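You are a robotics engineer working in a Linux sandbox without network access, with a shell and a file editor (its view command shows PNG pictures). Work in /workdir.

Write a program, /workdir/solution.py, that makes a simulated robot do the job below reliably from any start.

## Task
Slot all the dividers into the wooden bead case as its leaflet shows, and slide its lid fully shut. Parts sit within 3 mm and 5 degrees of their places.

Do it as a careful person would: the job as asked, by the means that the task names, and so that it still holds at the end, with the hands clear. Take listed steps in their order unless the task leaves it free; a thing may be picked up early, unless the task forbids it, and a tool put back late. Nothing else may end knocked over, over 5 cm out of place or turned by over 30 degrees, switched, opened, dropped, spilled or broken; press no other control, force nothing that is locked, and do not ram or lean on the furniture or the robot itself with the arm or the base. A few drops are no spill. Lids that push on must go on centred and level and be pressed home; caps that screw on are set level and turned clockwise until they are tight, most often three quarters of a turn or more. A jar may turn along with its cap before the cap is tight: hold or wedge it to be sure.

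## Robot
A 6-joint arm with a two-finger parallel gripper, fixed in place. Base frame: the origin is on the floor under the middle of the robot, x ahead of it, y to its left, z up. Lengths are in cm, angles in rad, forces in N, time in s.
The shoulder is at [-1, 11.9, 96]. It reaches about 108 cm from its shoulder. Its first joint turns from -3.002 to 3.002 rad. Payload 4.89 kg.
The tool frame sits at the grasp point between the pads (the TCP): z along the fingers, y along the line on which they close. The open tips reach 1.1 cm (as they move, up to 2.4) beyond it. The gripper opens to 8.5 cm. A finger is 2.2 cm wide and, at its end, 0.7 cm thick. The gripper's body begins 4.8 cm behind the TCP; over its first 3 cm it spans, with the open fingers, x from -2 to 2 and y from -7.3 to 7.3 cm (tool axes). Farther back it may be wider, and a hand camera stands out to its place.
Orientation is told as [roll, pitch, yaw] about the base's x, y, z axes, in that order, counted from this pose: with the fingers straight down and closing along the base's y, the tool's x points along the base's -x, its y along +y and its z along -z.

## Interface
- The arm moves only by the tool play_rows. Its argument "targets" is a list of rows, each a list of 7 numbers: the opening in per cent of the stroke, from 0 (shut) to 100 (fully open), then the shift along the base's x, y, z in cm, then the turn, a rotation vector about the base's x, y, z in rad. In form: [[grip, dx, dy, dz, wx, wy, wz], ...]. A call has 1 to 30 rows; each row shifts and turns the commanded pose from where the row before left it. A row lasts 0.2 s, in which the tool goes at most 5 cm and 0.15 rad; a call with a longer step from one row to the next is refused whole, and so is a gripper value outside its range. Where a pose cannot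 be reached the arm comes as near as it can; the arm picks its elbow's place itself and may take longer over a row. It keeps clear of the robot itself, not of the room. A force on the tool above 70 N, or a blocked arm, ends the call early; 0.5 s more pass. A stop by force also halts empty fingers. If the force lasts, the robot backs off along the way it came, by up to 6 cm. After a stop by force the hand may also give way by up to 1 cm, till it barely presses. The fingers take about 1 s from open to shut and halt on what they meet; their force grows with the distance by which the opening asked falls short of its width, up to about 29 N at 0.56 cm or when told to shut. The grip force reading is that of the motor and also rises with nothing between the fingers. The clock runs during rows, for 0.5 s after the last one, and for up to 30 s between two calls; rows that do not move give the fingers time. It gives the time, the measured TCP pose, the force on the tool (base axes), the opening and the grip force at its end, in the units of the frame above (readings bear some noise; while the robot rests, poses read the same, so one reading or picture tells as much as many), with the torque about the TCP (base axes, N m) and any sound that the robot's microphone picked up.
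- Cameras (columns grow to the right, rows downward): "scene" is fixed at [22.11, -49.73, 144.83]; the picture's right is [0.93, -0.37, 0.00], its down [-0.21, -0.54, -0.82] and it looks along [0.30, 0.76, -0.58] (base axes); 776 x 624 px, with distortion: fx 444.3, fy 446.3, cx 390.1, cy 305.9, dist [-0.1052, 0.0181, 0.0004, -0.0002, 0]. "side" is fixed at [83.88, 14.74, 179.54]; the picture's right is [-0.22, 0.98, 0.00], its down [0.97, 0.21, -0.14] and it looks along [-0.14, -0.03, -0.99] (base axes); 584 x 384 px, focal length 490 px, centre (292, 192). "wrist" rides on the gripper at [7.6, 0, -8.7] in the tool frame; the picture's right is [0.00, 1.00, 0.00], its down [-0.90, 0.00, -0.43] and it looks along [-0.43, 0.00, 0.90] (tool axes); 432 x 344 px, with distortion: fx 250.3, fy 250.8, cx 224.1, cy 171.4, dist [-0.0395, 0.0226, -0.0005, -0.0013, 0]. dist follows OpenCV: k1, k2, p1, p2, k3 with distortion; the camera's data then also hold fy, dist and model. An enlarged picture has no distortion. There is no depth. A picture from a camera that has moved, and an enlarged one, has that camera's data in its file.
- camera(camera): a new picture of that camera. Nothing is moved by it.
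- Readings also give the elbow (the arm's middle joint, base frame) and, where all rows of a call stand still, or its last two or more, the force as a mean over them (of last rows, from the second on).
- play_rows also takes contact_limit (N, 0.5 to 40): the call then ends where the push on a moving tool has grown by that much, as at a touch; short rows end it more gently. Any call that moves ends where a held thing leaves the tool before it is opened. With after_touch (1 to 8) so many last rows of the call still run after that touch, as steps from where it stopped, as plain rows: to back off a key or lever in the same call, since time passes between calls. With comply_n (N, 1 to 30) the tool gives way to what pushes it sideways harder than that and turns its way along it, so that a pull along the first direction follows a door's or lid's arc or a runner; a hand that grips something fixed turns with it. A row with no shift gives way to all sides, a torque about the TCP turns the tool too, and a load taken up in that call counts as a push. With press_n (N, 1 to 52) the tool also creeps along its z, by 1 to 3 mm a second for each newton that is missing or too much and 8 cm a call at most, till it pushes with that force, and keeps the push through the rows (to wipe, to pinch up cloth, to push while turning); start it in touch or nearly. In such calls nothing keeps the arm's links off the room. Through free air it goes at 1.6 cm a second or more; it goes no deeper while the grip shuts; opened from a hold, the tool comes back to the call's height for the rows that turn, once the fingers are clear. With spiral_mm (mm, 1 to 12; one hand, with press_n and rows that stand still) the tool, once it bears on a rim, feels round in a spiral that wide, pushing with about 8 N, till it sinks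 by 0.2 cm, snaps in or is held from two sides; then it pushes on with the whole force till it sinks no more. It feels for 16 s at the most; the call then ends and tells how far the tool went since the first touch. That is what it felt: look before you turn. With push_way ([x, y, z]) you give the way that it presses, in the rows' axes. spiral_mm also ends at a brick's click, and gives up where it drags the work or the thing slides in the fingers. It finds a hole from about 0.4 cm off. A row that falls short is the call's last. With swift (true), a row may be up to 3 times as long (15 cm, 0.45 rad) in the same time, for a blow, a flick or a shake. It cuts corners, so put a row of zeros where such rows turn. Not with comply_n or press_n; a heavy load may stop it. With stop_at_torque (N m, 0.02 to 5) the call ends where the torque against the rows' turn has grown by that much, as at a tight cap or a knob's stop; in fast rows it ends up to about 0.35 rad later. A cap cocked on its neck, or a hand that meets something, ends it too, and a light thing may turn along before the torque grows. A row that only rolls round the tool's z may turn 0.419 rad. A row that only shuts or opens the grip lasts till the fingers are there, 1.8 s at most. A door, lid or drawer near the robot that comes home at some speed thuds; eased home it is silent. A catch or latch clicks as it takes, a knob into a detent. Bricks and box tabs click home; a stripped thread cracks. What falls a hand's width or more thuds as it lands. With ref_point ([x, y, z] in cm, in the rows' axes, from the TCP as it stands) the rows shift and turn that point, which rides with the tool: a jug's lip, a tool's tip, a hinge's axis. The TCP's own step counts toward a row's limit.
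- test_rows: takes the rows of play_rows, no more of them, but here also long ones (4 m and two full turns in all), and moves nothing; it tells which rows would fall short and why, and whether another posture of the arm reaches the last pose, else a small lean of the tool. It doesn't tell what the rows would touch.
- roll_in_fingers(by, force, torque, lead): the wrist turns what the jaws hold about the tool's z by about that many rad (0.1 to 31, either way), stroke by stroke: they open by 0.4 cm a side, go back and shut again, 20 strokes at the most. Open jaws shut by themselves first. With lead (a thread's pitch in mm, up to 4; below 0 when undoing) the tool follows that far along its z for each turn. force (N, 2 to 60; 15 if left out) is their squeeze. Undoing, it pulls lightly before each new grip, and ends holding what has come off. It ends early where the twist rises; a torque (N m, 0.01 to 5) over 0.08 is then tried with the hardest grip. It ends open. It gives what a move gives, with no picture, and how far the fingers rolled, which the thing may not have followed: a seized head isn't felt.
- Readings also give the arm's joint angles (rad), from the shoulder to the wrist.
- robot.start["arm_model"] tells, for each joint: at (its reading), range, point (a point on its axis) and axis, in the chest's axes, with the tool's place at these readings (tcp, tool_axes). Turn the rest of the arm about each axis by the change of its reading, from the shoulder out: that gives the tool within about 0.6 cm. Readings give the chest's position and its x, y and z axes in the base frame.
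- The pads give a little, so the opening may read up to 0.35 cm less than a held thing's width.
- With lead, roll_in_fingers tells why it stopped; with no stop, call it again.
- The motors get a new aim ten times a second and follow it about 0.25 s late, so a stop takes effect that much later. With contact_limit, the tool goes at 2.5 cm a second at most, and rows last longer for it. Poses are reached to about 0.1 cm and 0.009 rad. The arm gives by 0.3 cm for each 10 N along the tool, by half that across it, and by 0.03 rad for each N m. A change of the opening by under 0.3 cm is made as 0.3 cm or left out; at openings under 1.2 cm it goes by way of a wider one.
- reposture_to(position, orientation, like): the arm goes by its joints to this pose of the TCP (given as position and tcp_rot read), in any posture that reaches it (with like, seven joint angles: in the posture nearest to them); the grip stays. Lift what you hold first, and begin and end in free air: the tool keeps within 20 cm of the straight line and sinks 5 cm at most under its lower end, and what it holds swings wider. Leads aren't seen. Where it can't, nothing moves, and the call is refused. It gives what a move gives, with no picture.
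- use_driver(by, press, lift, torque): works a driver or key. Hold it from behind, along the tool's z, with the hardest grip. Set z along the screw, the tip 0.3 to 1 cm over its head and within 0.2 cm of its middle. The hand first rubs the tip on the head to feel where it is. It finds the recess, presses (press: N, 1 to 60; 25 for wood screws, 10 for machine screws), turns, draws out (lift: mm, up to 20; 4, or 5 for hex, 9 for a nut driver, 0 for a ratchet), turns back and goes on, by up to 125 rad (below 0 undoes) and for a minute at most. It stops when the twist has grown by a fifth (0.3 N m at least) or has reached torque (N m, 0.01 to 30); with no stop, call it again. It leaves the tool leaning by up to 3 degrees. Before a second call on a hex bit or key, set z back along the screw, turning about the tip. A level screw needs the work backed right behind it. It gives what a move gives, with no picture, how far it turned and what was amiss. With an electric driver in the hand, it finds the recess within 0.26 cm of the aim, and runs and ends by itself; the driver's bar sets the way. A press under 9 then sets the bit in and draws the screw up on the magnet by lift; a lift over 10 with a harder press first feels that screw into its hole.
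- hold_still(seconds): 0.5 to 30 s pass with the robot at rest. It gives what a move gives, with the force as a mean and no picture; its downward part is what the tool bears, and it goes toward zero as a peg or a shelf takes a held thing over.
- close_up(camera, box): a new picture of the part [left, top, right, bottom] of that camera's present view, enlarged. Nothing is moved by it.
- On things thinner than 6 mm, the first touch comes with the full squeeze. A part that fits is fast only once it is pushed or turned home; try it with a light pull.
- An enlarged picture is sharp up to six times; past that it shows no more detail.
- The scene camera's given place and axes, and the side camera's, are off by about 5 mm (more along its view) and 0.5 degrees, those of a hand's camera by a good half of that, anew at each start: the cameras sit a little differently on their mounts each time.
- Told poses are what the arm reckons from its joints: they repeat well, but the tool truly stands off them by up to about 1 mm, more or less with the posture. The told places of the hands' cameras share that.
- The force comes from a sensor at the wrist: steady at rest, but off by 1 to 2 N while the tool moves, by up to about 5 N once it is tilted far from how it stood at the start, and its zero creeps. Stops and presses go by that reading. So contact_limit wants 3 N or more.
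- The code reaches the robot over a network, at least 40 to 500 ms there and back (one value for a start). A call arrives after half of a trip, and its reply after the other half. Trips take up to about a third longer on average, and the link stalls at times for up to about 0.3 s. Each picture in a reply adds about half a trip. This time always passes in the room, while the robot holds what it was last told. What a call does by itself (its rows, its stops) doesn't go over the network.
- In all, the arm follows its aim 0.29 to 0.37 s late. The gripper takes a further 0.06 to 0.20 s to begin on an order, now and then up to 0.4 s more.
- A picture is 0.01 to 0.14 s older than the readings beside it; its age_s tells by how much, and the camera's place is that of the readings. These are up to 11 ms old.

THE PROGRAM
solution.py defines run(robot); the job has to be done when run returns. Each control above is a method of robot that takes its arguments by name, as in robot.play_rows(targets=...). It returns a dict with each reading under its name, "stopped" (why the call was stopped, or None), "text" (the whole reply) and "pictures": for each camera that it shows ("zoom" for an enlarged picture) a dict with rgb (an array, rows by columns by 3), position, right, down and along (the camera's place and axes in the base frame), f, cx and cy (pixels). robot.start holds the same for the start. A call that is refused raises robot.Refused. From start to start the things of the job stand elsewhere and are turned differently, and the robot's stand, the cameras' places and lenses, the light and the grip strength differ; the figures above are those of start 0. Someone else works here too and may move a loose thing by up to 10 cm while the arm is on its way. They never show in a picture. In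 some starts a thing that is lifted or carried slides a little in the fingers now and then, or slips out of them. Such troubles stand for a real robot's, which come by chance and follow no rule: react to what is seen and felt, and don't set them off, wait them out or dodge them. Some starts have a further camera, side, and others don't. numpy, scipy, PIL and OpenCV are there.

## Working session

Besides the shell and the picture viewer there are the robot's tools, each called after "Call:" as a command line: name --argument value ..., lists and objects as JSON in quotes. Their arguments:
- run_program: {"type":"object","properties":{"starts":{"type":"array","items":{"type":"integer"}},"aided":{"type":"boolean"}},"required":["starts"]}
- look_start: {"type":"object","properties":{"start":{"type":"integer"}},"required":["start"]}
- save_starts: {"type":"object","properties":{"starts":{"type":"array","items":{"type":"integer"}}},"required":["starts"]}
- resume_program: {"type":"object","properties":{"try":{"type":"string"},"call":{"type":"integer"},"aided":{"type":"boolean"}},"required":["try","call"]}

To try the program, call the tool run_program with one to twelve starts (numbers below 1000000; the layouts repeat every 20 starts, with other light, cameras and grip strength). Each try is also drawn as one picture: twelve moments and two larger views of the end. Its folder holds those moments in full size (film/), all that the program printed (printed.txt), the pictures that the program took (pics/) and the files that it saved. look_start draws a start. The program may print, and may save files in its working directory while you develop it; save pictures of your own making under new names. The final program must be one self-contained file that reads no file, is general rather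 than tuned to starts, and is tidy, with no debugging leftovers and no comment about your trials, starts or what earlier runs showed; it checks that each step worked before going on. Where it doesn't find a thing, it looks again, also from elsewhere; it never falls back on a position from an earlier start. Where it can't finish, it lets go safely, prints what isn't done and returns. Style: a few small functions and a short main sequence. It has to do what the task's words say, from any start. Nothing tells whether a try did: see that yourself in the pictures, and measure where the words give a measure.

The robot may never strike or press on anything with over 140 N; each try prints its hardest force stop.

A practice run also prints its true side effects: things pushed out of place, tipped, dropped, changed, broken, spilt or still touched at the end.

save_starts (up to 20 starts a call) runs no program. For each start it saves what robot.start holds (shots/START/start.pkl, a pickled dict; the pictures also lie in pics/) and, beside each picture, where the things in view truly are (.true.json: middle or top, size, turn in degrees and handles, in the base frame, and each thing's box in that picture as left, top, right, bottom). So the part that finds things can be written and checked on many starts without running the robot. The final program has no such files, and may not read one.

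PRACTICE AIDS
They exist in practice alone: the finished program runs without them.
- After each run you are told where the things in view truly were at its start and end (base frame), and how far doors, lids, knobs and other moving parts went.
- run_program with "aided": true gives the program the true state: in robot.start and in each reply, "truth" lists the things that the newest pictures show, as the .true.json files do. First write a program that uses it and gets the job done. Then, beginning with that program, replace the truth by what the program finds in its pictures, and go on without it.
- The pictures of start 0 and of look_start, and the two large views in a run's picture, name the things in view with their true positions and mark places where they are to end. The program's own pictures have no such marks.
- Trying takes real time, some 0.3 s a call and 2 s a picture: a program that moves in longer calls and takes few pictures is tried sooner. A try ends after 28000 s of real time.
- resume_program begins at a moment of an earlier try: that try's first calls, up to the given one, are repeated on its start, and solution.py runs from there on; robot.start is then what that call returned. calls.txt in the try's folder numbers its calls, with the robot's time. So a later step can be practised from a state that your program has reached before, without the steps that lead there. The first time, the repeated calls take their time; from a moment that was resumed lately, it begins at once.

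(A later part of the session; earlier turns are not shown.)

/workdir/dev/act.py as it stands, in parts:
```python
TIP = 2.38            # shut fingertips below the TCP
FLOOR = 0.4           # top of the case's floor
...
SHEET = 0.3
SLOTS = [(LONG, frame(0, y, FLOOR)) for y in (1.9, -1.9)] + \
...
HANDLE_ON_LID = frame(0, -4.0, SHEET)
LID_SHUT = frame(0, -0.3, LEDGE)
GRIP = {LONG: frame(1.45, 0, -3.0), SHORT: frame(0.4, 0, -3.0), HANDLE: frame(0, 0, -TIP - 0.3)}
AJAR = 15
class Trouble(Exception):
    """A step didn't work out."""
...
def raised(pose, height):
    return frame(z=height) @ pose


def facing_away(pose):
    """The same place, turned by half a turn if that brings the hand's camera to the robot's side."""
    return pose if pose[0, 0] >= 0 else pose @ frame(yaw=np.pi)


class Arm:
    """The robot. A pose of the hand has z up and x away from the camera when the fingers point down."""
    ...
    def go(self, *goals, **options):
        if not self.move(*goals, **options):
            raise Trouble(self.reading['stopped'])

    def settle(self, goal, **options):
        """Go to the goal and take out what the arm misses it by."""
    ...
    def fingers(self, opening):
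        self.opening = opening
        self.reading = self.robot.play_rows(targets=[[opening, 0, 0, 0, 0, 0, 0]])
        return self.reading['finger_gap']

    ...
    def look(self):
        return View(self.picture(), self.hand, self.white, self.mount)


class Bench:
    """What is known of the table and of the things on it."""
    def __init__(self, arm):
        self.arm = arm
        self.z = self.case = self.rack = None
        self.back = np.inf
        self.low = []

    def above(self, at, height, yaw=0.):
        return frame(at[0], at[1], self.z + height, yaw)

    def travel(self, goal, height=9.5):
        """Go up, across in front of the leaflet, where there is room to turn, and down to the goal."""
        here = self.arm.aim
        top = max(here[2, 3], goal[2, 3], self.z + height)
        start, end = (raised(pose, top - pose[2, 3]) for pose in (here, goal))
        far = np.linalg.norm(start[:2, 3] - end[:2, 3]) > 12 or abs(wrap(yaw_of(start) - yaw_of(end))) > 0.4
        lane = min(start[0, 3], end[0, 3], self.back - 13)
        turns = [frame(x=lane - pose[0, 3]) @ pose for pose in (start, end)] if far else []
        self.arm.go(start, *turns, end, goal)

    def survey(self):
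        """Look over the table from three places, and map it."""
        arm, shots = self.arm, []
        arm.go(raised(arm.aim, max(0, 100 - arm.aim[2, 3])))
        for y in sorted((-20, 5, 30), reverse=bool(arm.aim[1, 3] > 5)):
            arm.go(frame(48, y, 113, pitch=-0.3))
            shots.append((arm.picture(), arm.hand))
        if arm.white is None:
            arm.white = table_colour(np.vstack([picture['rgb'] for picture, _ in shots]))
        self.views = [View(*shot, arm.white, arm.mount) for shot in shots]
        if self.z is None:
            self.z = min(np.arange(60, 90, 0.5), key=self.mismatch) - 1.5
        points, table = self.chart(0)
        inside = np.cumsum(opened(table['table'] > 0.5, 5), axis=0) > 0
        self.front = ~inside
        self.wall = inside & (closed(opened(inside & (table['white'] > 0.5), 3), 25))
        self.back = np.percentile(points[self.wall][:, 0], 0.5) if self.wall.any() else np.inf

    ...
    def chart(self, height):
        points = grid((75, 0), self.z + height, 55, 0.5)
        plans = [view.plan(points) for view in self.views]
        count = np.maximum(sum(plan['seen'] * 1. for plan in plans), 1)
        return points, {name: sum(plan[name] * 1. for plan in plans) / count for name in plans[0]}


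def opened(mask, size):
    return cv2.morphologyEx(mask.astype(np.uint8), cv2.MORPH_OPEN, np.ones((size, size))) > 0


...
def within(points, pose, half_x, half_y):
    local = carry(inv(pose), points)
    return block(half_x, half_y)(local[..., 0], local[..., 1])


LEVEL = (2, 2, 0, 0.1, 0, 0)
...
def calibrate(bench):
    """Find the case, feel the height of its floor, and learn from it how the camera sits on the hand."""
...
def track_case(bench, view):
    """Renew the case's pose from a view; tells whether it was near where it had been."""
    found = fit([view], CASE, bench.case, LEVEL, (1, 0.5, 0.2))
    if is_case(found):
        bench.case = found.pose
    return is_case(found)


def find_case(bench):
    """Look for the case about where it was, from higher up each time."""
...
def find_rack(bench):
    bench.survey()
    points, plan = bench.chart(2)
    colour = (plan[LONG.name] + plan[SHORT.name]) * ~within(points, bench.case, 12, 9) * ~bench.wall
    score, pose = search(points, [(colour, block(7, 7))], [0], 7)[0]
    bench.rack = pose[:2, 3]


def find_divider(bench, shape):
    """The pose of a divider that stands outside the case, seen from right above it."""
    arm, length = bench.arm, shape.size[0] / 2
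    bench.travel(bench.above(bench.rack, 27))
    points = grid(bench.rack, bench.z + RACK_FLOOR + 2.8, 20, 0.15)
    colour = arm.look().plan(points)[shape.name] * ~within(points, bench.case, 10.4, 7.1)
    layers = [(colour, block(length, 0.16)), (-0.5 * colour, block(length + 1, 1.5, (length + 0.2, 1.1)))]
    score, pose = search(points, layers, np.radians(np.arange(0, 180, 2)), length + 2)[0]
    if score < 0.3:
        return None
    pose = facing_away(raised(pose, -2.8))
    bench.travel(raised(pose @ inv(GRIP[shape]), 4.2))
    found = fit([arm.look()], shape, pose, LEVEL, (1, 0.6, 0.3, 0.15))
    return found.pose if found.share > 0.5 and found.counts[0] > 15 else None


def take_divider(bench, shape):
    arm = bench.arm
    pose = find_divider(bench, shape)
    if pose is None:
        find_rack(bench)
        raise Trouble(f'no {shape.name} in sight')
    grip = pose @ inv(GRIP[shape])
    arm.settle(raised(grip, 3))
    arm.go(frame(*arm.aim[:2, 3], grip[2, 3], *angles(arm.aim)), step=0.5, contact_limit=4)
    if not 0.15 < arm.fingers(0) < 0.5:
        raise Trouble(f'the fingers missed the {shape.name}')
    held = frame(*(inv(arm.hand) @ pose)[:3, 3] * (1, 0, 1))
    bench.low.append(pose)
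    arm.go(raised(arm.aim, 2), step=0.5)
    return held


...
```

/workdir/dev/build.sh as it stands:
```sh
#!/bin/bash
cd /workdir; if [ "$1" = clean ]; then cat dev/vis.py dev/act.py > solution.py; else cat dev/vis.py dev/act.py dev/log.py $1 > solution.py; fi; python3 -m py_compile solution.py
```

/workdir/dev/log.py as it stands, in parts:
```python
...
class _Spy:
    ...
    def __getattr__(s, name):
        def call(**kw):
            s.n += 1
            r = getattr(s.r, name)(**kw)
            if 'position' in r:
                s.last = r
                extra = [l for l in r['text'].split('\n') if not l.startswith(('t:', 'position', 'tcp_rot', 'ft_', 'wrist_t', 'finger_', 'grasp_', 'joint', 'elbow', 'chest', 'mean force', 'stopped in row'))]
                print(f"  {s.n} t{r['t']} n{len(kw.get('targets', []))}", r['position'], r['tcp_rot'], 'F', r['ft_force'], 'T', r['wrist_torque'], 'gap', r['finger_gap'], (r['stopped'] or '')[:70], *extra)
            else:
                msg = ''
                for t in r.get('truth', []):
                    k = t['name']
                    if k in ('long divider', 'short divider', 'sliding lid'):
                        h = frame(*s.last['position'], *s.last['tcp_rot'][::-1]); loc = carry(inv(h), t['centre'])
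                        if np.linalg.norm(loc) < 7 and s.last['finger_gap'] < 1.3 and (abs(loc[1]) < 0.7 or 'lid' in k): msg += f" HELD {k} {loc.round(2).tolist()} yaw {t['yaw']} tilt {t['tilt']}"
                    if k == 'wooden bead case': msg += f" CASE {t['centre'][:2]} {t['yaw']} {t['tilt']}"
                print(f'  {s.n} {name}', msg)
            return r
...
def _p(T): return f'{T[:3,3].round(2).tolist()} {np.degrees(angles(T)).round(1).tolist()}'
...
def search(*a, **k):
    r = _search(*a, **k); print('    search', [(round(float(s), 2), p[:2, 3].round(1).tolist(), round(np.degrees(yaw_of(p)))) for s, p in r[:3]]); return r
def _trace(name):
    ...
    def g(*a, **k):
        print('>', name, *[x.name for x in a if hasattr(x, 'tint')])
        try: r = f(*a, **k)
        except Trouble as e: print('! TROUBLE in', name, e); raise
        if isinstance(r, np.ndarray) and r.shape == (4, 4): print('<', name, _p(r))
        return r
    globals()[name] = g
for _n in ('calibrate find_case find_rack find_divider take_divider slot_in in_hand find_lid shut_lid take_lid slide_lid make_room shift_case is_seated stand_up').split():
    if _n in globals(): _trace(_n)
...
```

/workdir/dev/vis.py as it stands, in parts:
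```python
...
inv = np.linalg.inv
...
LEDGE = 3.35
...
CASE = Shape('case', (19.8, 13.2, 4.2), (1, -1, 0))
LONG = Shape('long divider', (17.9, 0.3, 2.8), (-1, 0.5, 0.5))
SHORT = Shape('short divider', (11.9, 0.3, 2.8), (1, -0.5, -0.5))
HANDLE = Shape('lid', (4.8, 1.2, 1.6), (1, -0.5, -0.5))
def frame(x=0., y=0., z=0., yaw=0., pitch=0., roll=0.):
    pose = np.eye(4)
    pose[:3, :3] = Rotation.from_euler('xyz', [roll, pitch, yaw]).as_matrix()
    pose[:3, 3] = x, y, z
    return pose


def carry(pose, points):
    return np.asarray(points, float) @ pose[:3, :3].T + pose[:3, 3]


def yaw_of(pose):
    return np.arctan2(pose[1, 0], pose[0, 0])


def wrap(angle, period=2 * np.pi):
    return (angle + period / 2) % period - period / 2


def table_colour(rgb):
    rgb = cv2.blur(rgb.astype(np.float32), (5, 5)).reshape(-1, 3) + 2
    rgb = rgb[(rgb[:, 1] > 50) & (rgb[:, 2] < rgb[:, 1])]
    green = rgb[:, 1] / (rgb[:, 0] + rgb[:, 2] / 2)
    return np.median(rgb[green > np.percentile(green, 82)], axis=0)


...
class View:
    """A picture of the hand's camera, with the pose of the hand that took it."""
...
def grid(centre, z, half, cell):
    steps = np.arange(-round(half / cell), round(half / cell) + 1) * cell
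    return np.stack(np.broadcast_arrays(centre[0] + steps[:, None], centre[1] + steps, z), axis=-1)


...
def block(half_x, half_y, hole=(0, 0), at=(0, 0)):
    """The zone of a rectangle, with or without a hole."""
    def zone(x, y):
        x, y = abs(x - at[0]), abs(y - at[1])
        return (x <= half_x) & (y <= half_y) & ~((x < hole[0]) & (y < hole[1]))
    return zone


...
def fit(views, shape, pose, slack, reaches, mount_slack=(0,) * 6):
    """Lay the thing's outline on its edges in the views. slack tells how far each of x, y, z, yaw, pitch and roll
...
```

View /tmp/m.png

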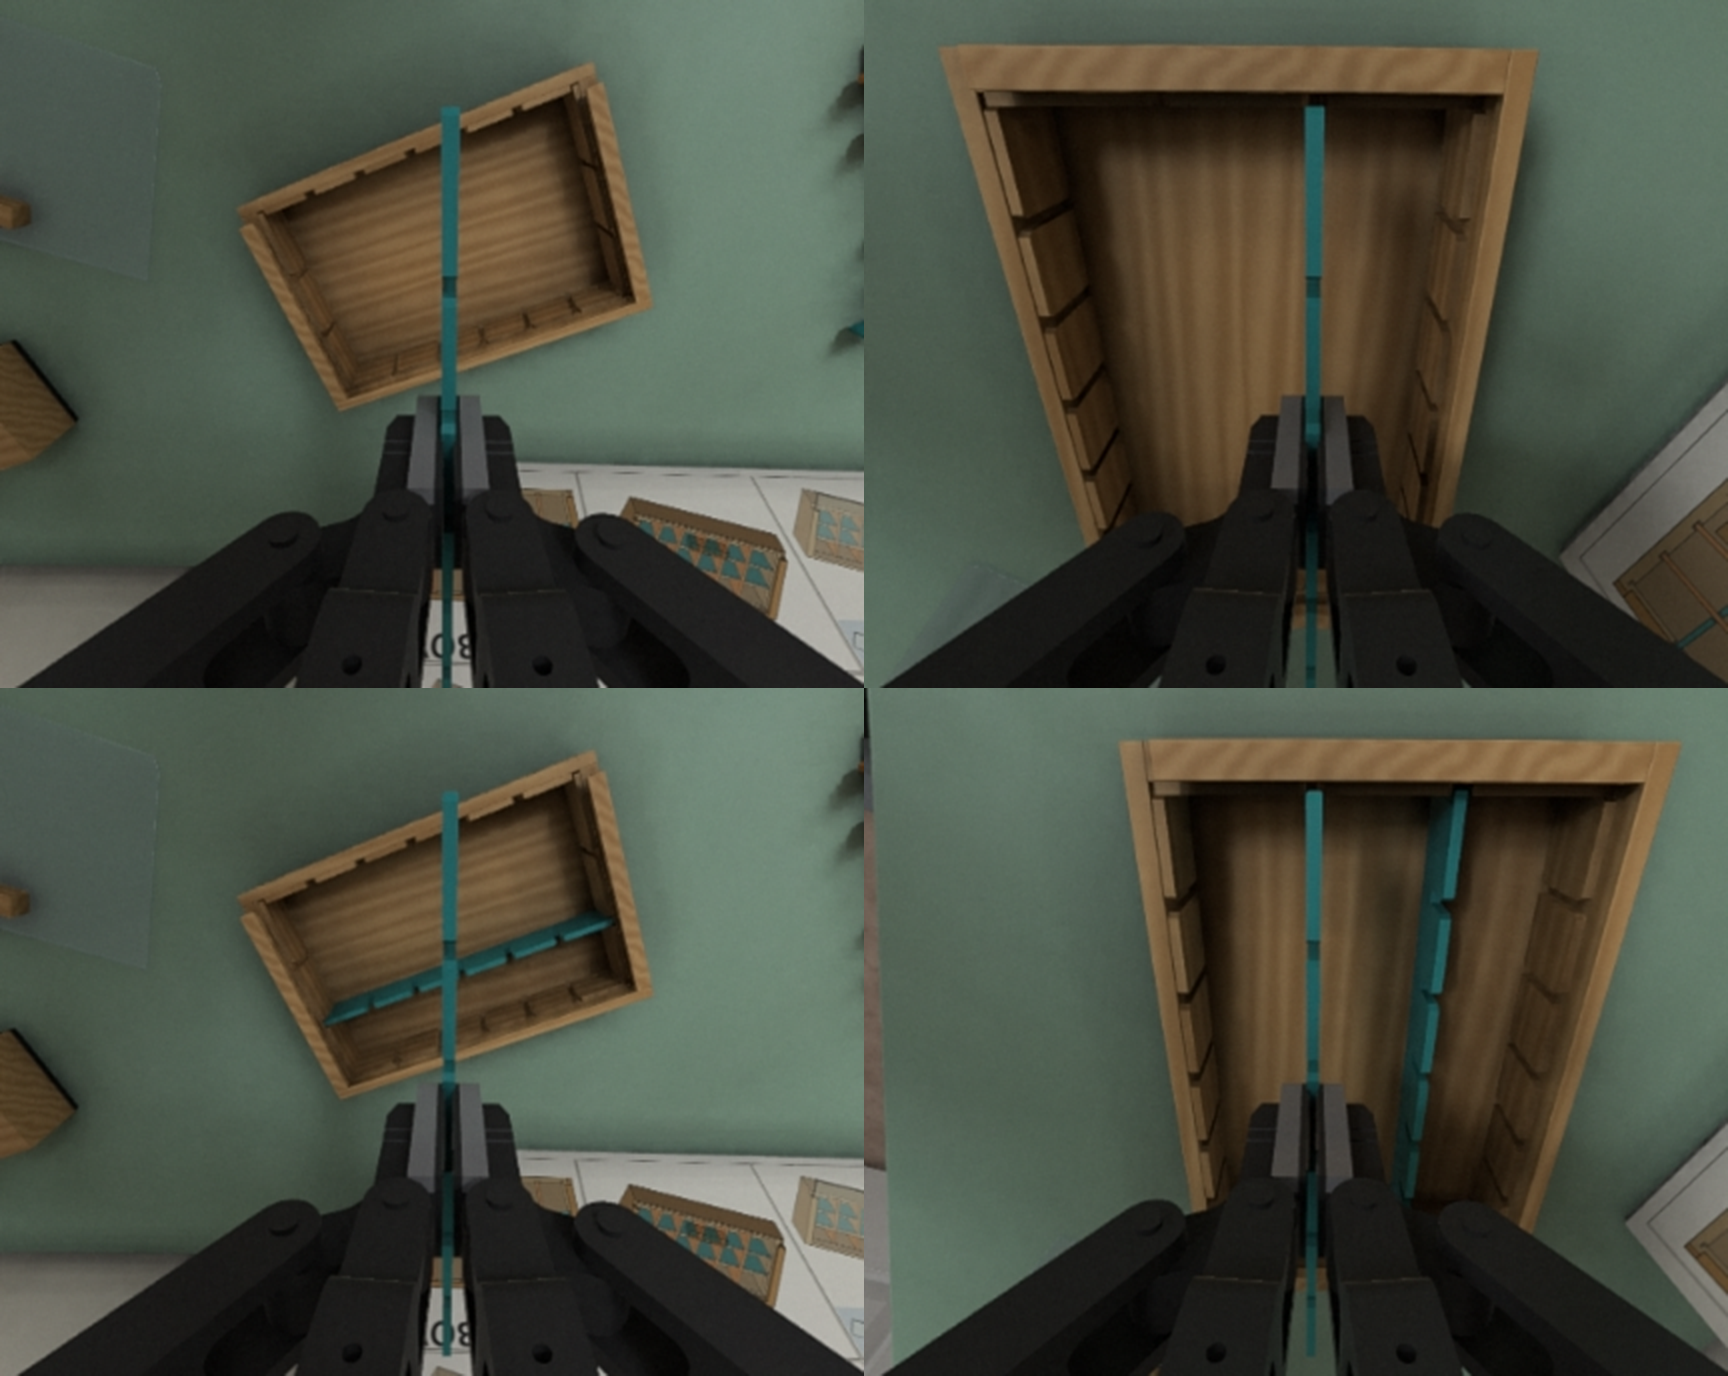

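```bash
cd /workdir; cat > dev/t4.py <<'E'
import json,sys,re
from PIL import Image
exec(open('dev/vis.py').read())
def load(run,n):
    j=json.load(open(f'runs/{run}/pics/{n:03d}_wrist.json'))
    j['rgb']=np.array(Image.open(f'runs/{run}/pics/{n:03d}_wrist.png').convert('RGB'))
    return j
if __name__=='__main__':
    run='008_start37'
    white=table_colour(np.vstack([load(run,n)['rgb'] for n in (3,6,8)]))
    print(json.load(open(f'runs/{run}/pics/051_wrist.json')))
    mount=frame(-0.01,0.07,-0.11,*np.radians([-0.1,-0.1,0.2]))
    # hand from camera
    for n in (51,54,57,62,67,86,88,93,100,105):
        p=load(run,n); v=View(p,None,white,mount)
        cam=np.eye(4); cam[:3]=np.transpose([[0,1,0],[0.9,0,0.43],[0.43,0,-0.9],[-7.6,0,8.7]]); 
        a=np.arctan2(0.43,0.9); cam[:3,1]=[np.cos(a),0,np.sin(a)]; cam[:3,2]=[np.sin(a),0,-np.cos(a)]
        hand=v.told@inv(cam)
        out=[]
        for slack in ((0.5,0.1,2,0.01,0,0),(0.5,0.1,2,0.01,0.1,0)):
            f=fit([v],LONG,hand@frame(1.4,0,-3),slack,(0.6,0.3,0.15,0.15))
            h=inv(hand)@f.pose
            out.append(f"{h[:3,3].round(2)} {np.degrees(Rotation.from_matrix(h[:3,:3]).as_euler('xyz')).round(1)} err {f.error:.3f}")
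        print(n,*out)
E
python3 dev/t4.py
```

```text
{'position': [53.42, 1.29, 104.61], 'right': [0.001, 1.0, -0.0022], 'down': [0.9042, 0.0, 0.4273], 'along': [0.4273, -0.0024, -0.9042], 'f': 250.3, 'cx': 224.1, 'cy': 171.4, 'fy': 250.8, 'dist': [-0.0395, 0.0226, -0.0005, -0.0013, 0], 'model': 'radial', 'age_s': 0.091}
51 [ 1.37 -0.02 -3.19] [ 0.   0.  -0.2] err 0.058 [ 1.37 -0.03 -3.33] [ 0.   1.  -0.2] err 0.037
54 [ 1.36 -0.02 -3.17] [ 0.   0.  -0.2] err 0.065 [ 1.35 -0.02 -3.29] [ 0.   0.8 -0.2] err 0.035
57 [ 1.36 -0.02 -3.19] [-0.   0.  -0.2] err 0.063 [ 1.35 -0.02 -3.27] [-0.   0.9 -0.2] err 0.039
62 [ 1.36 -0.02 -3.06] [-0.   0.  -0.2] err 0.078 [ 1.36 -0.02 -3.07] [-0.   0.1 -0.2] err 0.049
67 [ 1.23 -0.01 -2.43] [ 0.   0.  -0.1] err 0.069 [ 1.21 -0.01 -2.49] [-0.   0.3 -0.1] err 0.065
86 [ 1.31 -0.02 -4.36] [ 0.   0.  -0.2] err 0.061 [ 1.3  -0.03 -4.61] [ 0.   2.1 -0.2] err 0.043
88 [ 1.31 -0.02 -4.39] [-0.   0.  -0.1] err 0.047 [ 1.19 -0.02 -4.24] [-0.  -1.3 -0.1] err 0.049
93 [ 1.33 -0.02 -4.52] [-0.   0.  -0.1] err 0.062 [ 1.32 -0.03 -4.72] [ 0.   1.3 -0.2] err 0.036
100 [ 1.36 -0.02 -5.2 ] [ 0.   0.  -0.1] err 0.058 [ 1.4  -0.02 -5.12] [ 0.  -0.8 -0.1] err 0.059
105 [ 1.27 -0.01 -5.18] [ 0.   0.  -0.1] err 0.075 [ 1.32 -0.01 -5.08] [ 0.  -1.  -0.1] err 0.075
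```

```bash
cd /workdir; python3 - <<'E'
import json,glob,numpy as np,cv2
exec(open('dev/vis.py').read())
tiles=[]
for s in range(20):
    things={}
    for f in glob.glob(f'shots/{s}/pics/*.true.json'):
        j=json.load(open(f))
        L=j if isinstance(j,list) else j.get('things',j.get('truth'))
        for t in L: things[(t['name'],tuple(t.get('centre',t.get('top',[0]))))]=t
    if s==0:
        for t in things.values(): print({k:v for k,v in t.items() if k!='box'})
    im=np.full((360,560,3),255,np.uint8)
    def px(p): return (int(280-p[1]*4.5), int(360-(p[0]-35)*4.5))
    for t in things.values():
        c=t.get('centre') or t.get('top'); sz=t['size']; T=frame(c[0],c[1],0,np.radians(t.get('yaw',0)))
        P=carry(T,[[a*sz[0]/2,b*sz[1]/2,0] for a,b in((-1,-1),(1,-1),(1,1),(-1,1))])
        if 'divider' in t['name'] and 'rack' not in t['name']: continue
        cv2.polylines(im,[np.array([px(p) for p in P])],True,(0,0,0),1)
        cv2.putText(im,t['name'].split()[-1],px(c),0,0.4,(200,0,0))
        if t['name']=='wooden bead case':
            P=carry(T,[[-9.4,-6.6,0],[9.4,-6.6,0],[9.4,-19.2,0],[-9.4,-19.2,0]])
            cv2.polylines(im,[np.array([px(p) for p in P])],True,(0,0,255),1)
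    cv2.putText(im,str(s),(5,20),0,0.7,(0,0,0),2); cv2.rectangle(im,(0,0),(559,359),(128,128,128))
    tiles.append(im)
cv2.imwrite('/tmp/m.png',np.vstack([np.hstack(tiles[i:i+4]) for i in range(0,20,4)]))
E
```

```text
{'name': 'wooden bead case', 'centre': [75.5, 5.4, 76.1], 'size': [19.8, 13.2, 4.2], 'yaw': 88.0, 'tilt': 0, 'foot_top_z': [74.0, 78.2]}
{'name': 'long divider', 'centre': [84.1, 29.2, 76.0], 'size': [17.9, 0.3, 2.8], 'yaw': -108.0, 'tilt': 0, 'foot_top_z': [74.6, 77.4]}
{'name': 'long divider', 'centre': [92.7, 26.4, 76.0], 'size': [17.9, 0.3, 2.8], 'yaw': -108.0, 'tilt': 0, 'foot_top_z': [74.6, 77.4]}
{'name': 'short divider', 'centre': [78.4, 31.0, 76.0], 'size': [11.9, 0.3, 2.8], 'yaw': -108.0, 'tilt': 0, 'foot_top_z': [74.6, 77.4]}
{'name': 'short divider', 'centre': [81.2, 30.1, 76.0], 'size': [11.9, 0.3, 2.8], 'yaw': -108.0, 'tilt': 0, 'foot_top_z': [74.6, 77.4]}
{'name': 'short divider', 'centre': [87.0, 28.2, 76.0], 'size': [11.9, 0.3, 2.8], 'yaw': -108.0, 'tilt': 0, 'foot_top_z': [74.6, 77.4]}
{'name': 'short divider', 'centre': [89.8, 27.3, 76.0], 'size': [11.9, 0.3, 2.8], 'yaw': -108.0, 'tilt': 0, 'foot_top_z': [74.6, 77.4]}
{'name': 'short divider', 'centre': [95.5, 25.5, 76.0], 'size': [11.9, 0.3, 2.8], 'yaw': -108.0, 'tilt': 0, 'foot_top_z': [74.6, 77.4]}
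{'name': 'sliding lid', 'centre': [72.4, -14.7, 74.9], 'size': [18.8, 12.6, 1.9], 'yaw': -5.0, 'tilt': 0, 'foot_top_z': [74.0, 75.9]}
```

View /tmp/m.png

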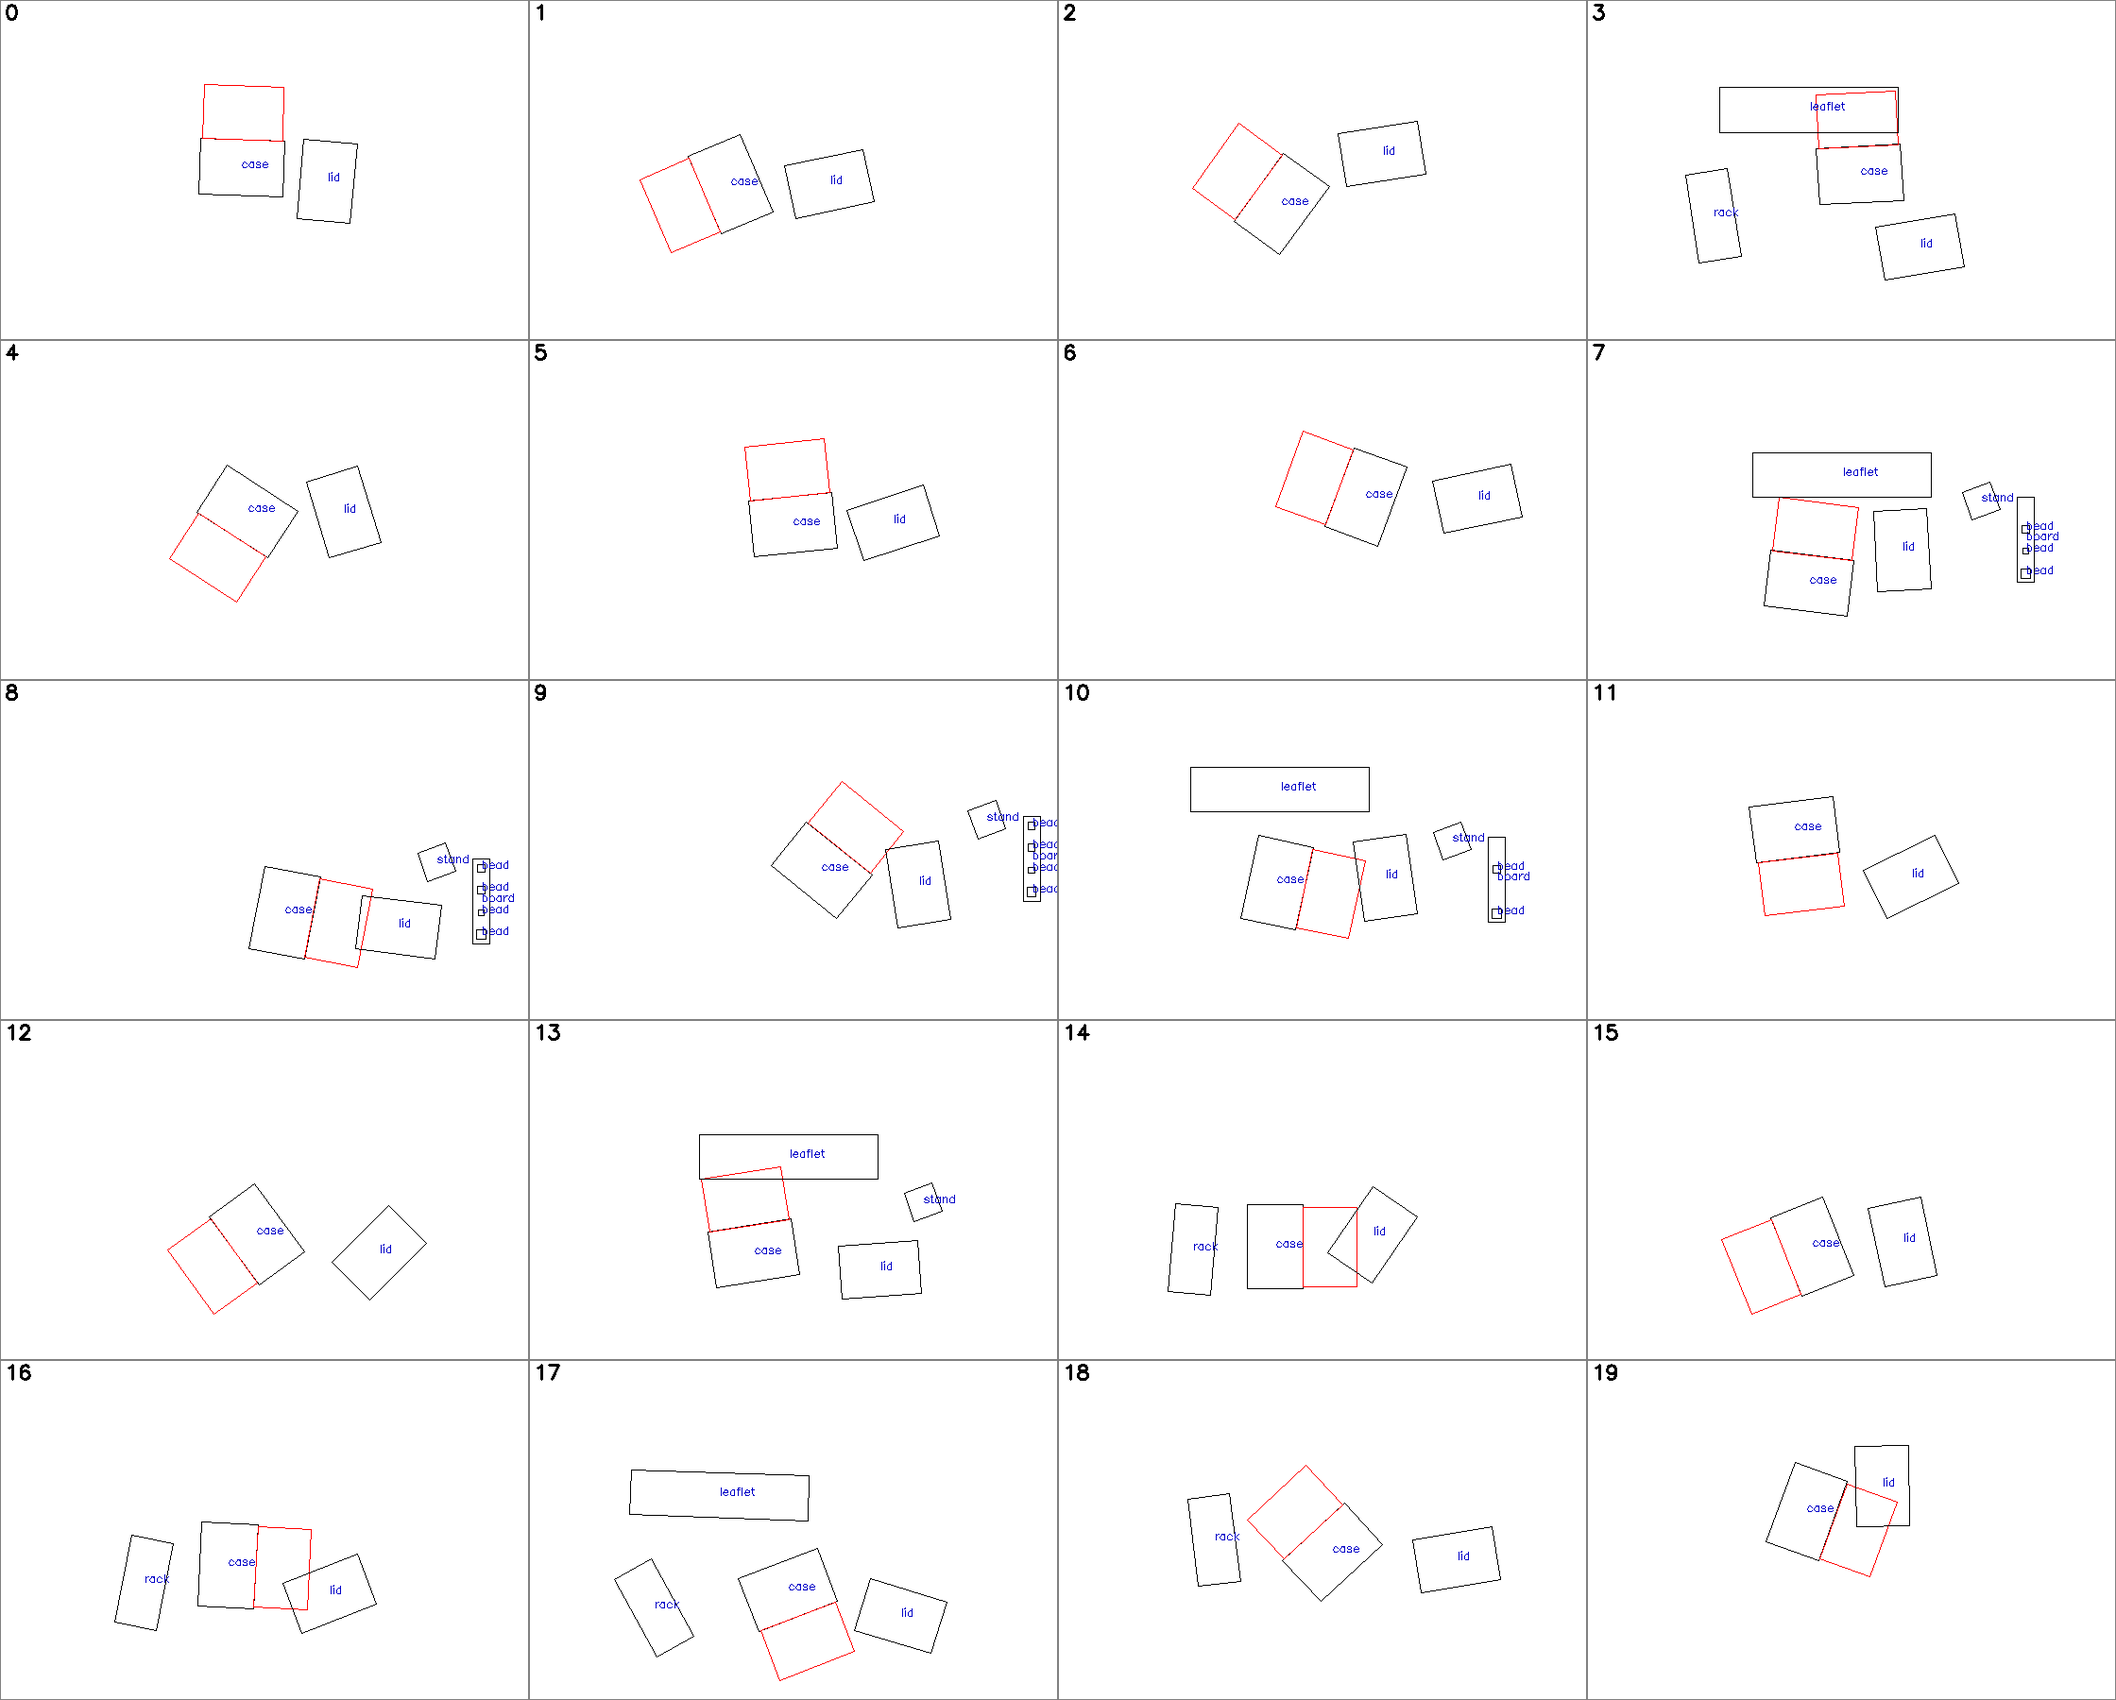

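```bash
cd /workdir; cp dev/act.py dev/act_v1.py; python3 - <<'E'
s=open('dev/act.py').read()
# travel with a hub
a=s.index("    def travel(self"); b=s.index("    def survey(self)")
s=s[:a]+'''    def travel(self, goal):
        """Go up, across in front of the leaflet and down to the goal. The hand turns near the case, where there is room."""
        here = self.arm.aim
        top = max(here[2, 3], goal[2, 3], self.z + 10.5)
        path = [raised(pose, top - pose[2, 3]) for pose in (here, goal)]
        lane = min(here[0, 3], goal[0, 3], self.back - 15)
        turns = abs(wrap(yaw_of(here) - yaw_of(goal))) > 0.4
        if turns or abs(here[1, 3] - goal[1, 3]) > 12:
            path[1:1] = [frame(x=lane - pose[0, 3]) @ pose for pose in path]
        if turns and self.case is not None:
            path[2:2] = [frame(y=self.case[1, 3] - pose[1, 3]) @ pose for pose in path[1:3]]
        self.arm.go(*path, goal)

'''+s[b:]
s=s.replace("        self.low = []\n","")
a=s.index("def take_divider"); 
s=s[:a]+'''def grasp(arm, shape, pose):
    """Come down on a thing and shut the fingers; gives its pose in the hand."""
    arm.go(pose @ inv(GRIP[shape]), step=0.5, contact_limit=4)
    if abs(arm.fingers(0) - shape.size[1]) > 0.17 * shape.size[1] + 0.1:
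        raise Trouble(f'the fingers missed the {shape.name}')
    return frame(*(inv(arm.hand) @ pose)[:3, 3] * (1, 0, 1))


def take_divider(bench, shape):
    arm = bench.arm
    pose = find_divider(bench, shape)
    if pose is None:
        find_rack(bench)
        raise Trouble(f'no {shape.name} in sight')
    arm.go(raised(pose @ inv(GRIP[shape]), 3))
    held = grasp(arm, shape, pose)
    arm.go(raised(arm.aim, 2), step=0.5)
    return held


def in_hand(view, shape, held):
    """The held divider's pose in the hand, and how far it seems to have sunk in the fingers."""
    sunk = fit([view], shape, view.hand @ held, (0.5, 0.1, 2, 0.01, 0, 0), (0.6, 0.3, 0.15, 0.15))
    found = fit([view], shape, view.hand @ held, (0.5, 0.1, 0, 0.01, 0, 0), (0.6, 0.3, 0.15))
    return inv(view.hand) @ found.pose, found.pose[2, 3] - sunk.pose[2, 3]


def regrip(bench, shape, held):
    """Press the divider level on the rim, across a corner of the case, and take it anew."""
    arm, span = bench.arm, 0.39 * shape.size[0]
    rests = [frame(side * 9.45, 6.3, CASE.size[2], side * np.pi / 4) @ frame(y=-span) @ frame(yaw=np.pi / 2 * 0) for side in (1, -1)]
    rests = [frame(side * 9.45, 6.3, CASE.size[2], -side * np.pi / 4) @ frame(y=-span) for side in (1, -1)]
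    rest = facing_away(min((bench.case @ pose for pose in rests), key=lambda pose: pose[0, 3]))
    bench.travel(raised(rest @ inv(held), 3.5))
    if arm.move(raised(arm.aim, -4.5), step=0.3, contact_limit=12):
        raise Trouble(f'the {shape.name} is lost')
    held = frame(held[0, 3], 0, rest[2, 3] - arm.hand[2, 3])
    view = arm.look()
    pose = view.hand @ in_hand(view, shape, held)[0]
    arm.fingers(AJAR)
    held = grasp(arm, shape, frame(*pose[:3, 3], yaw_of(pose)))
    arm.go(raised(arm.aim, 3), step=0.5)
    return held


class Slid(Trouble):
    pass


def line_up(bench, shape, held, place):
    """Bring the held thing to a pose in the case's frame, by what the camera shows of both."""
    arm = bench.arm
    for _ in range(4):
        view = arm.look()
        if not track_case(bench, view):
            raise Trouble('the case has moved')
        held, sunk = in_hand(view, shape, held)
        if sunk > 0.55:
            raise Slid(f'the {shape.name} has slid in the fingers')
        goal = bench.case @ place @ inv(held)
        if np.linalg.norm(goal[:3, 3] - view.hand[:3, 3]) < 0.5:
            arm.settle(goal, step=1)
            return held
        arm.go(goal, step=1, contact_limit=6)
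    raise Trouble(f"the {shape.name} doesn't come to rest over its place")


def slot_in(bench, shape, slot, held):
    arm = bench.arm
    slot = inv(bench.case) @ facing_away(bench.case @ slot)
    entry = over = raised(slot, CASE.size[2] - FLOOR + 0.35)
    if shape is LONG:
        corner = frame(-shape.size[0] / 2)
        tilted = corner @ frame(pitch=-0.05) @ inv(corner)
        entry = over @ frame(0.2) @ tilted
    bench.travel(raised(bench.case @ entry @ inv(held), 2.8))
    held = line_up(bench, shape, held, entry)
    if shape is LONG:
        inside = raised(over, -0.8)
        path = [inside @ frame(0.2) @ tilted, inside @ frame(-0.13) @ tilted, inside @ frame(-0.13)]
        arm.go(*[bench.case @ pose @ inv(held) for pose in path], step=0.2, contact_limit=5)
        held = line_up(bench, shape, held, inside)
    goal = bench.case @ slot @ inv(held)
    arm.move(raised(arm.aim, goal[2, 3] - arm.hand[2, 3] - 0.6), step=0.2, contact_limit=8)
    short = arm.hand[2, 3] - goal[2, 3]
    if short > 0.6:
        raise Slid(f'the {shape.name} stopped {short:.1f} cm above the floor')
    arm.fingers(AJAR)
    arm.go(raised(arm.aim, 3.5), step=1)


def press_home(bench, shape, slot):
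    """Press on the slot's divider with a fingertip; tells how far its top stands above its place."""
    arm = bench.arm
    top = facing_away(bench.case @ slot) @ frame(0.7 * (shape is LONG), 0.35, shape.size[2] + TIP)
    arm.opening = 0
    arm.go(frame(*top[:2, 3], arm.aim[2, 3], yaw_of(top)))
    arm.fingers(0)
    arm.move(raised(top, -0.5), step=0.2, contact_limit=6)
    proud = arm.hand[2, 3] - top[2, 3]
    arm.go(raised(arm.aim, 1))
    arm.opening = AJAR
    return proud


def fill_slot(bench, shape, slot):
    arm = bench.arm
    held = take_divider(bench, shape)
    for _ in range(5):
        try:
            slot_in(bench, shape, slot, held)
            break
        except Trouble as trouble:
            if arm.reading['finger_gap'] < 0.15:
                arm.look()
                bench.survey()
                raise
            arm.go(raised(arm.aim, max(0, bench.z + 10.5 - arm.aim[2, 3])), step=1)
            if not track_case(bench, arm.look()):
                find_case(bench)
            if isinstance(trouble, Slid):
                held = regrip(bench, shape, held)
    else:
        raise Trouble('no way')
    proud = press_home(bench, shape, slot)
    print('PROUD', round(proud, 2))
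    if abs(proud) > 0.25:
        raise Trouble('not seated')


def lid_candidates(points, plan):
    at = (0, 4.0)
    layers = [(plan['wood'], block(2.3, 0.6)), (plan['table'], block(5, 3.6, (3.6, 2.2))),
              (plan['haze'], block(8.8, 5.7, at=at)), (-plan['haze'], block(12, 8.9, (10, 6.9), at))]
    return [pose for score, pose in search(points, layers, np.radians(np.arange(0, 360, 5)), 18)[:3] if score > 1.3]


def find_handle(bench):
    arm = bench.arm
    for rough in lid_candidates(*bench.chart(1)):
        bench.travel(bench.above(rough[:2, 3], 24))
        view = arm.look()
        points = grid(rough[:2, 3], bench.z + 1.2, 24, 0.3)
        for pose in lid_candidates(points, view.plan(points))[:1]:
            found = fit([view], HANDLE, raised(pose, SHEET - 1.2), LEVEL, (0.8, 0.5, 0.2))
            if found.share > 0.5:
                return found.pose
    raise Trouble('the lid is not in sight')


def make_room(bench, lid):
    """If the lid couldn't be held in front of the case, drag the case as little as is needed."""
    arm = bench.arm
    points, plan = bench.chart(0)
    taken = ~(plan['table'] > 0.1) & ~within(points, bench.case, 14, 11)
    tall = points[bench.wall | opened(taken & ~bench.front & ~within(points, bench.rack, 16, 16) & ~within(points, lid, 12, 9), 5)]
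    low = points[bench.wall | opened(taken, 3) | within(points, lid, 9.4, 6.3)]

    def fits(move):
        goal = moved(move)
        return not within(tall, goal @ frame(y=-13), 12, 8.5).any() and \\
            not any(within(low, moved(move * part), 10.4, 7.1).any() for part in (0.25, 0.5, 0.75, 1) if move.any())

    def moved(move):
        return frame(*(bench.case[:3, 3] + (*move[:2], 0)), yaw_of(bench.case) + move[2])

    moves = np.mgrid[-16:8.1:2, -12:12.1:2, -2:2.1:0.25].reshape(3, -1).T
    move = next((move for move in sorted(moves, key=lambda move: np.linalg.norm(move * (1, 1, 10))) if fits(move)), None)
    print('MOVE', move)
    if move is None:
        raise Trouble('there is no room for the lid in front of the case')
    if move.any():
        goal = moved(move)
        find_case(bench)
        middle = facing_away(bench.case @ SLOTS[-1][1])
        bench.travel(raised(middle @ inv(GRIP[SHORT]), 3))
        grasp(arm, SHORT, middle)
        arm.go(goal @ inv(bench.case) @ arm.aim, step=0.5, contact_limit=12)
        bench.case = goal
        arm.fingers(AJAR)
        arm.go(raised(arm.aim, 3.5), step=1)
        find_case(bench)


def shut_lid(bench):
    arm = bench.arm
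    find_case(bench)
    bench.survey()
    handle = find_handle(bench)
    make_room(bench, handle @ inv(HANDLE_ON_LID))
    shut = LID_SHUT @ HANDLE_ON_LID

    def strain(flip):
        poses = [pose @ flip for pose in (handle, bench.case @ shut, bench.case @ frame(y=-12) @ shut)]
        return max(abs(wrap(yaw_of(pose) - np.arctan2(pose[1, 3] - 12, pose[0, 3] - 6))) for pose in poses)

    flip = min((np.eye(4), frame(yaw=np.pi)), key=strain)
    arm.opening = 30
    bench.travel(raised(handle @ flip @ inv(GRIP[HANDLE]), 5) @ frame(-2))
    found = fit([arm.look()], HANDLE, handle, LEVEL, (0.6, 0.3, 0.15))
    if found.share < 0.5:
        raise Trouble('the lid has moved')
    arm.go(raised(found.pose @ flip @ inv(GRIP[HANDLE]), 2))
    held = grasp(arm, HANDLE, found.pose @ flip) @ flip
    arm.go(raised(arm.aim, 2), step=0.5)

    def lid_at(depth, height, nose):
        """The handle's pose with the lid's leading edge that far past the case's front and over the ledge."""
        return frame(0, depth - 6.6, LEDGE + height, roll=-nose) @ frame(y=-6.3) @ HANDLE_ON_LID

    def hand_at(*where):
        return bench.case @ lid_at(*where) @ inv(held)

    bench.travel(raised(bench.case @ shut @ frame(y=-2) @ inv(held), 6))
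    if not track_case(bench, arm.look()):
        raise Trouble('the case has moved')
    arm.go(hand_at(0.5, 5, 0.03), hand_at(0.5, 1.2, 0.03))
    arm.look()
    arm.settle(hand_at(0.5, 0.4, 0.03))
    arm.go(hand_at(0.5, -0.1, 0.03), step=0.2, contact_limit=5)
    arm.go(hand_at(2.0, -0.05, 0.03), step=0.2, contact_limit=5)
    arm.go(hand_at(3.0, 0.03, 0), step=0.2, contact_limit=5)
    arm.look()
    arm.go(hand_at(7.5, 0.03, 0), step=0.5, contact_limit=5)
    gap = arm.fingers(21)
    arm.move(hand_at(12.6 + (gap - 1.2) / 2 + 0.3, 0.1, 0), step=0.4, contact_limit=8)
    arm.go(arm.aim @ flip @ frame(y=-0.2) @ flip)
    arm.go(raised(arm.aim, 4), step=1)
    find_case(bench)


def run(robot):
    bench = Bench(Arm(robot))
    calibrate(bench)
    find_rack(bench)
    for shape, slot in SLOTS:
        fill_slot(bench, shape, slot)
    shut_lid(bench)
'''
s=s.replace("    bench.rack = pose[:2, 3]\n","    bench.rack = pose\n").replace("bench.above(bench.rack, 27)","bench.above(bench.rack[:2, 3], 27)").replace("grid(bench.rack, bench.z","grid(bench.rack[:2, 3], bench.z")
s=s.replace("    rests = [frame(side * 9.45, 6.3, CASE.size[2], side * np.pi / 4) @ frame(y=-span) @ frame(yaw=np.pi / 2 * 0) for side in (1, -1)]\n","")
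open('dev/act.py','w').write(s)
l=open('dev/log.py').read()
l=l.replace("'calibrate find_case","'regrip fill_slot press_home find_handle calibrate find_case")
l=l.replace("        if isinstance(r, np.ndarray) and","        if name == 'in_hand': print('<', name, _p(r[0]), 'sunk', round(r[1], 2))\n        if isinstance(r, np.ndarray) and")
open('dev/log.py','w').write(l)
E
dev/build.sh; grep -n "def rows" -A10 dev/act.py | head -3
```

```text
45:    def rows(self, goal, step):
46-        start, end = (np.r_[pose[:3, 3], angles(pose)] for pose in (self.aim, goal))
47-        azimuth = [np.arctan2(at[1] - 12, at[0] - 6) for at in (start, end)]
```

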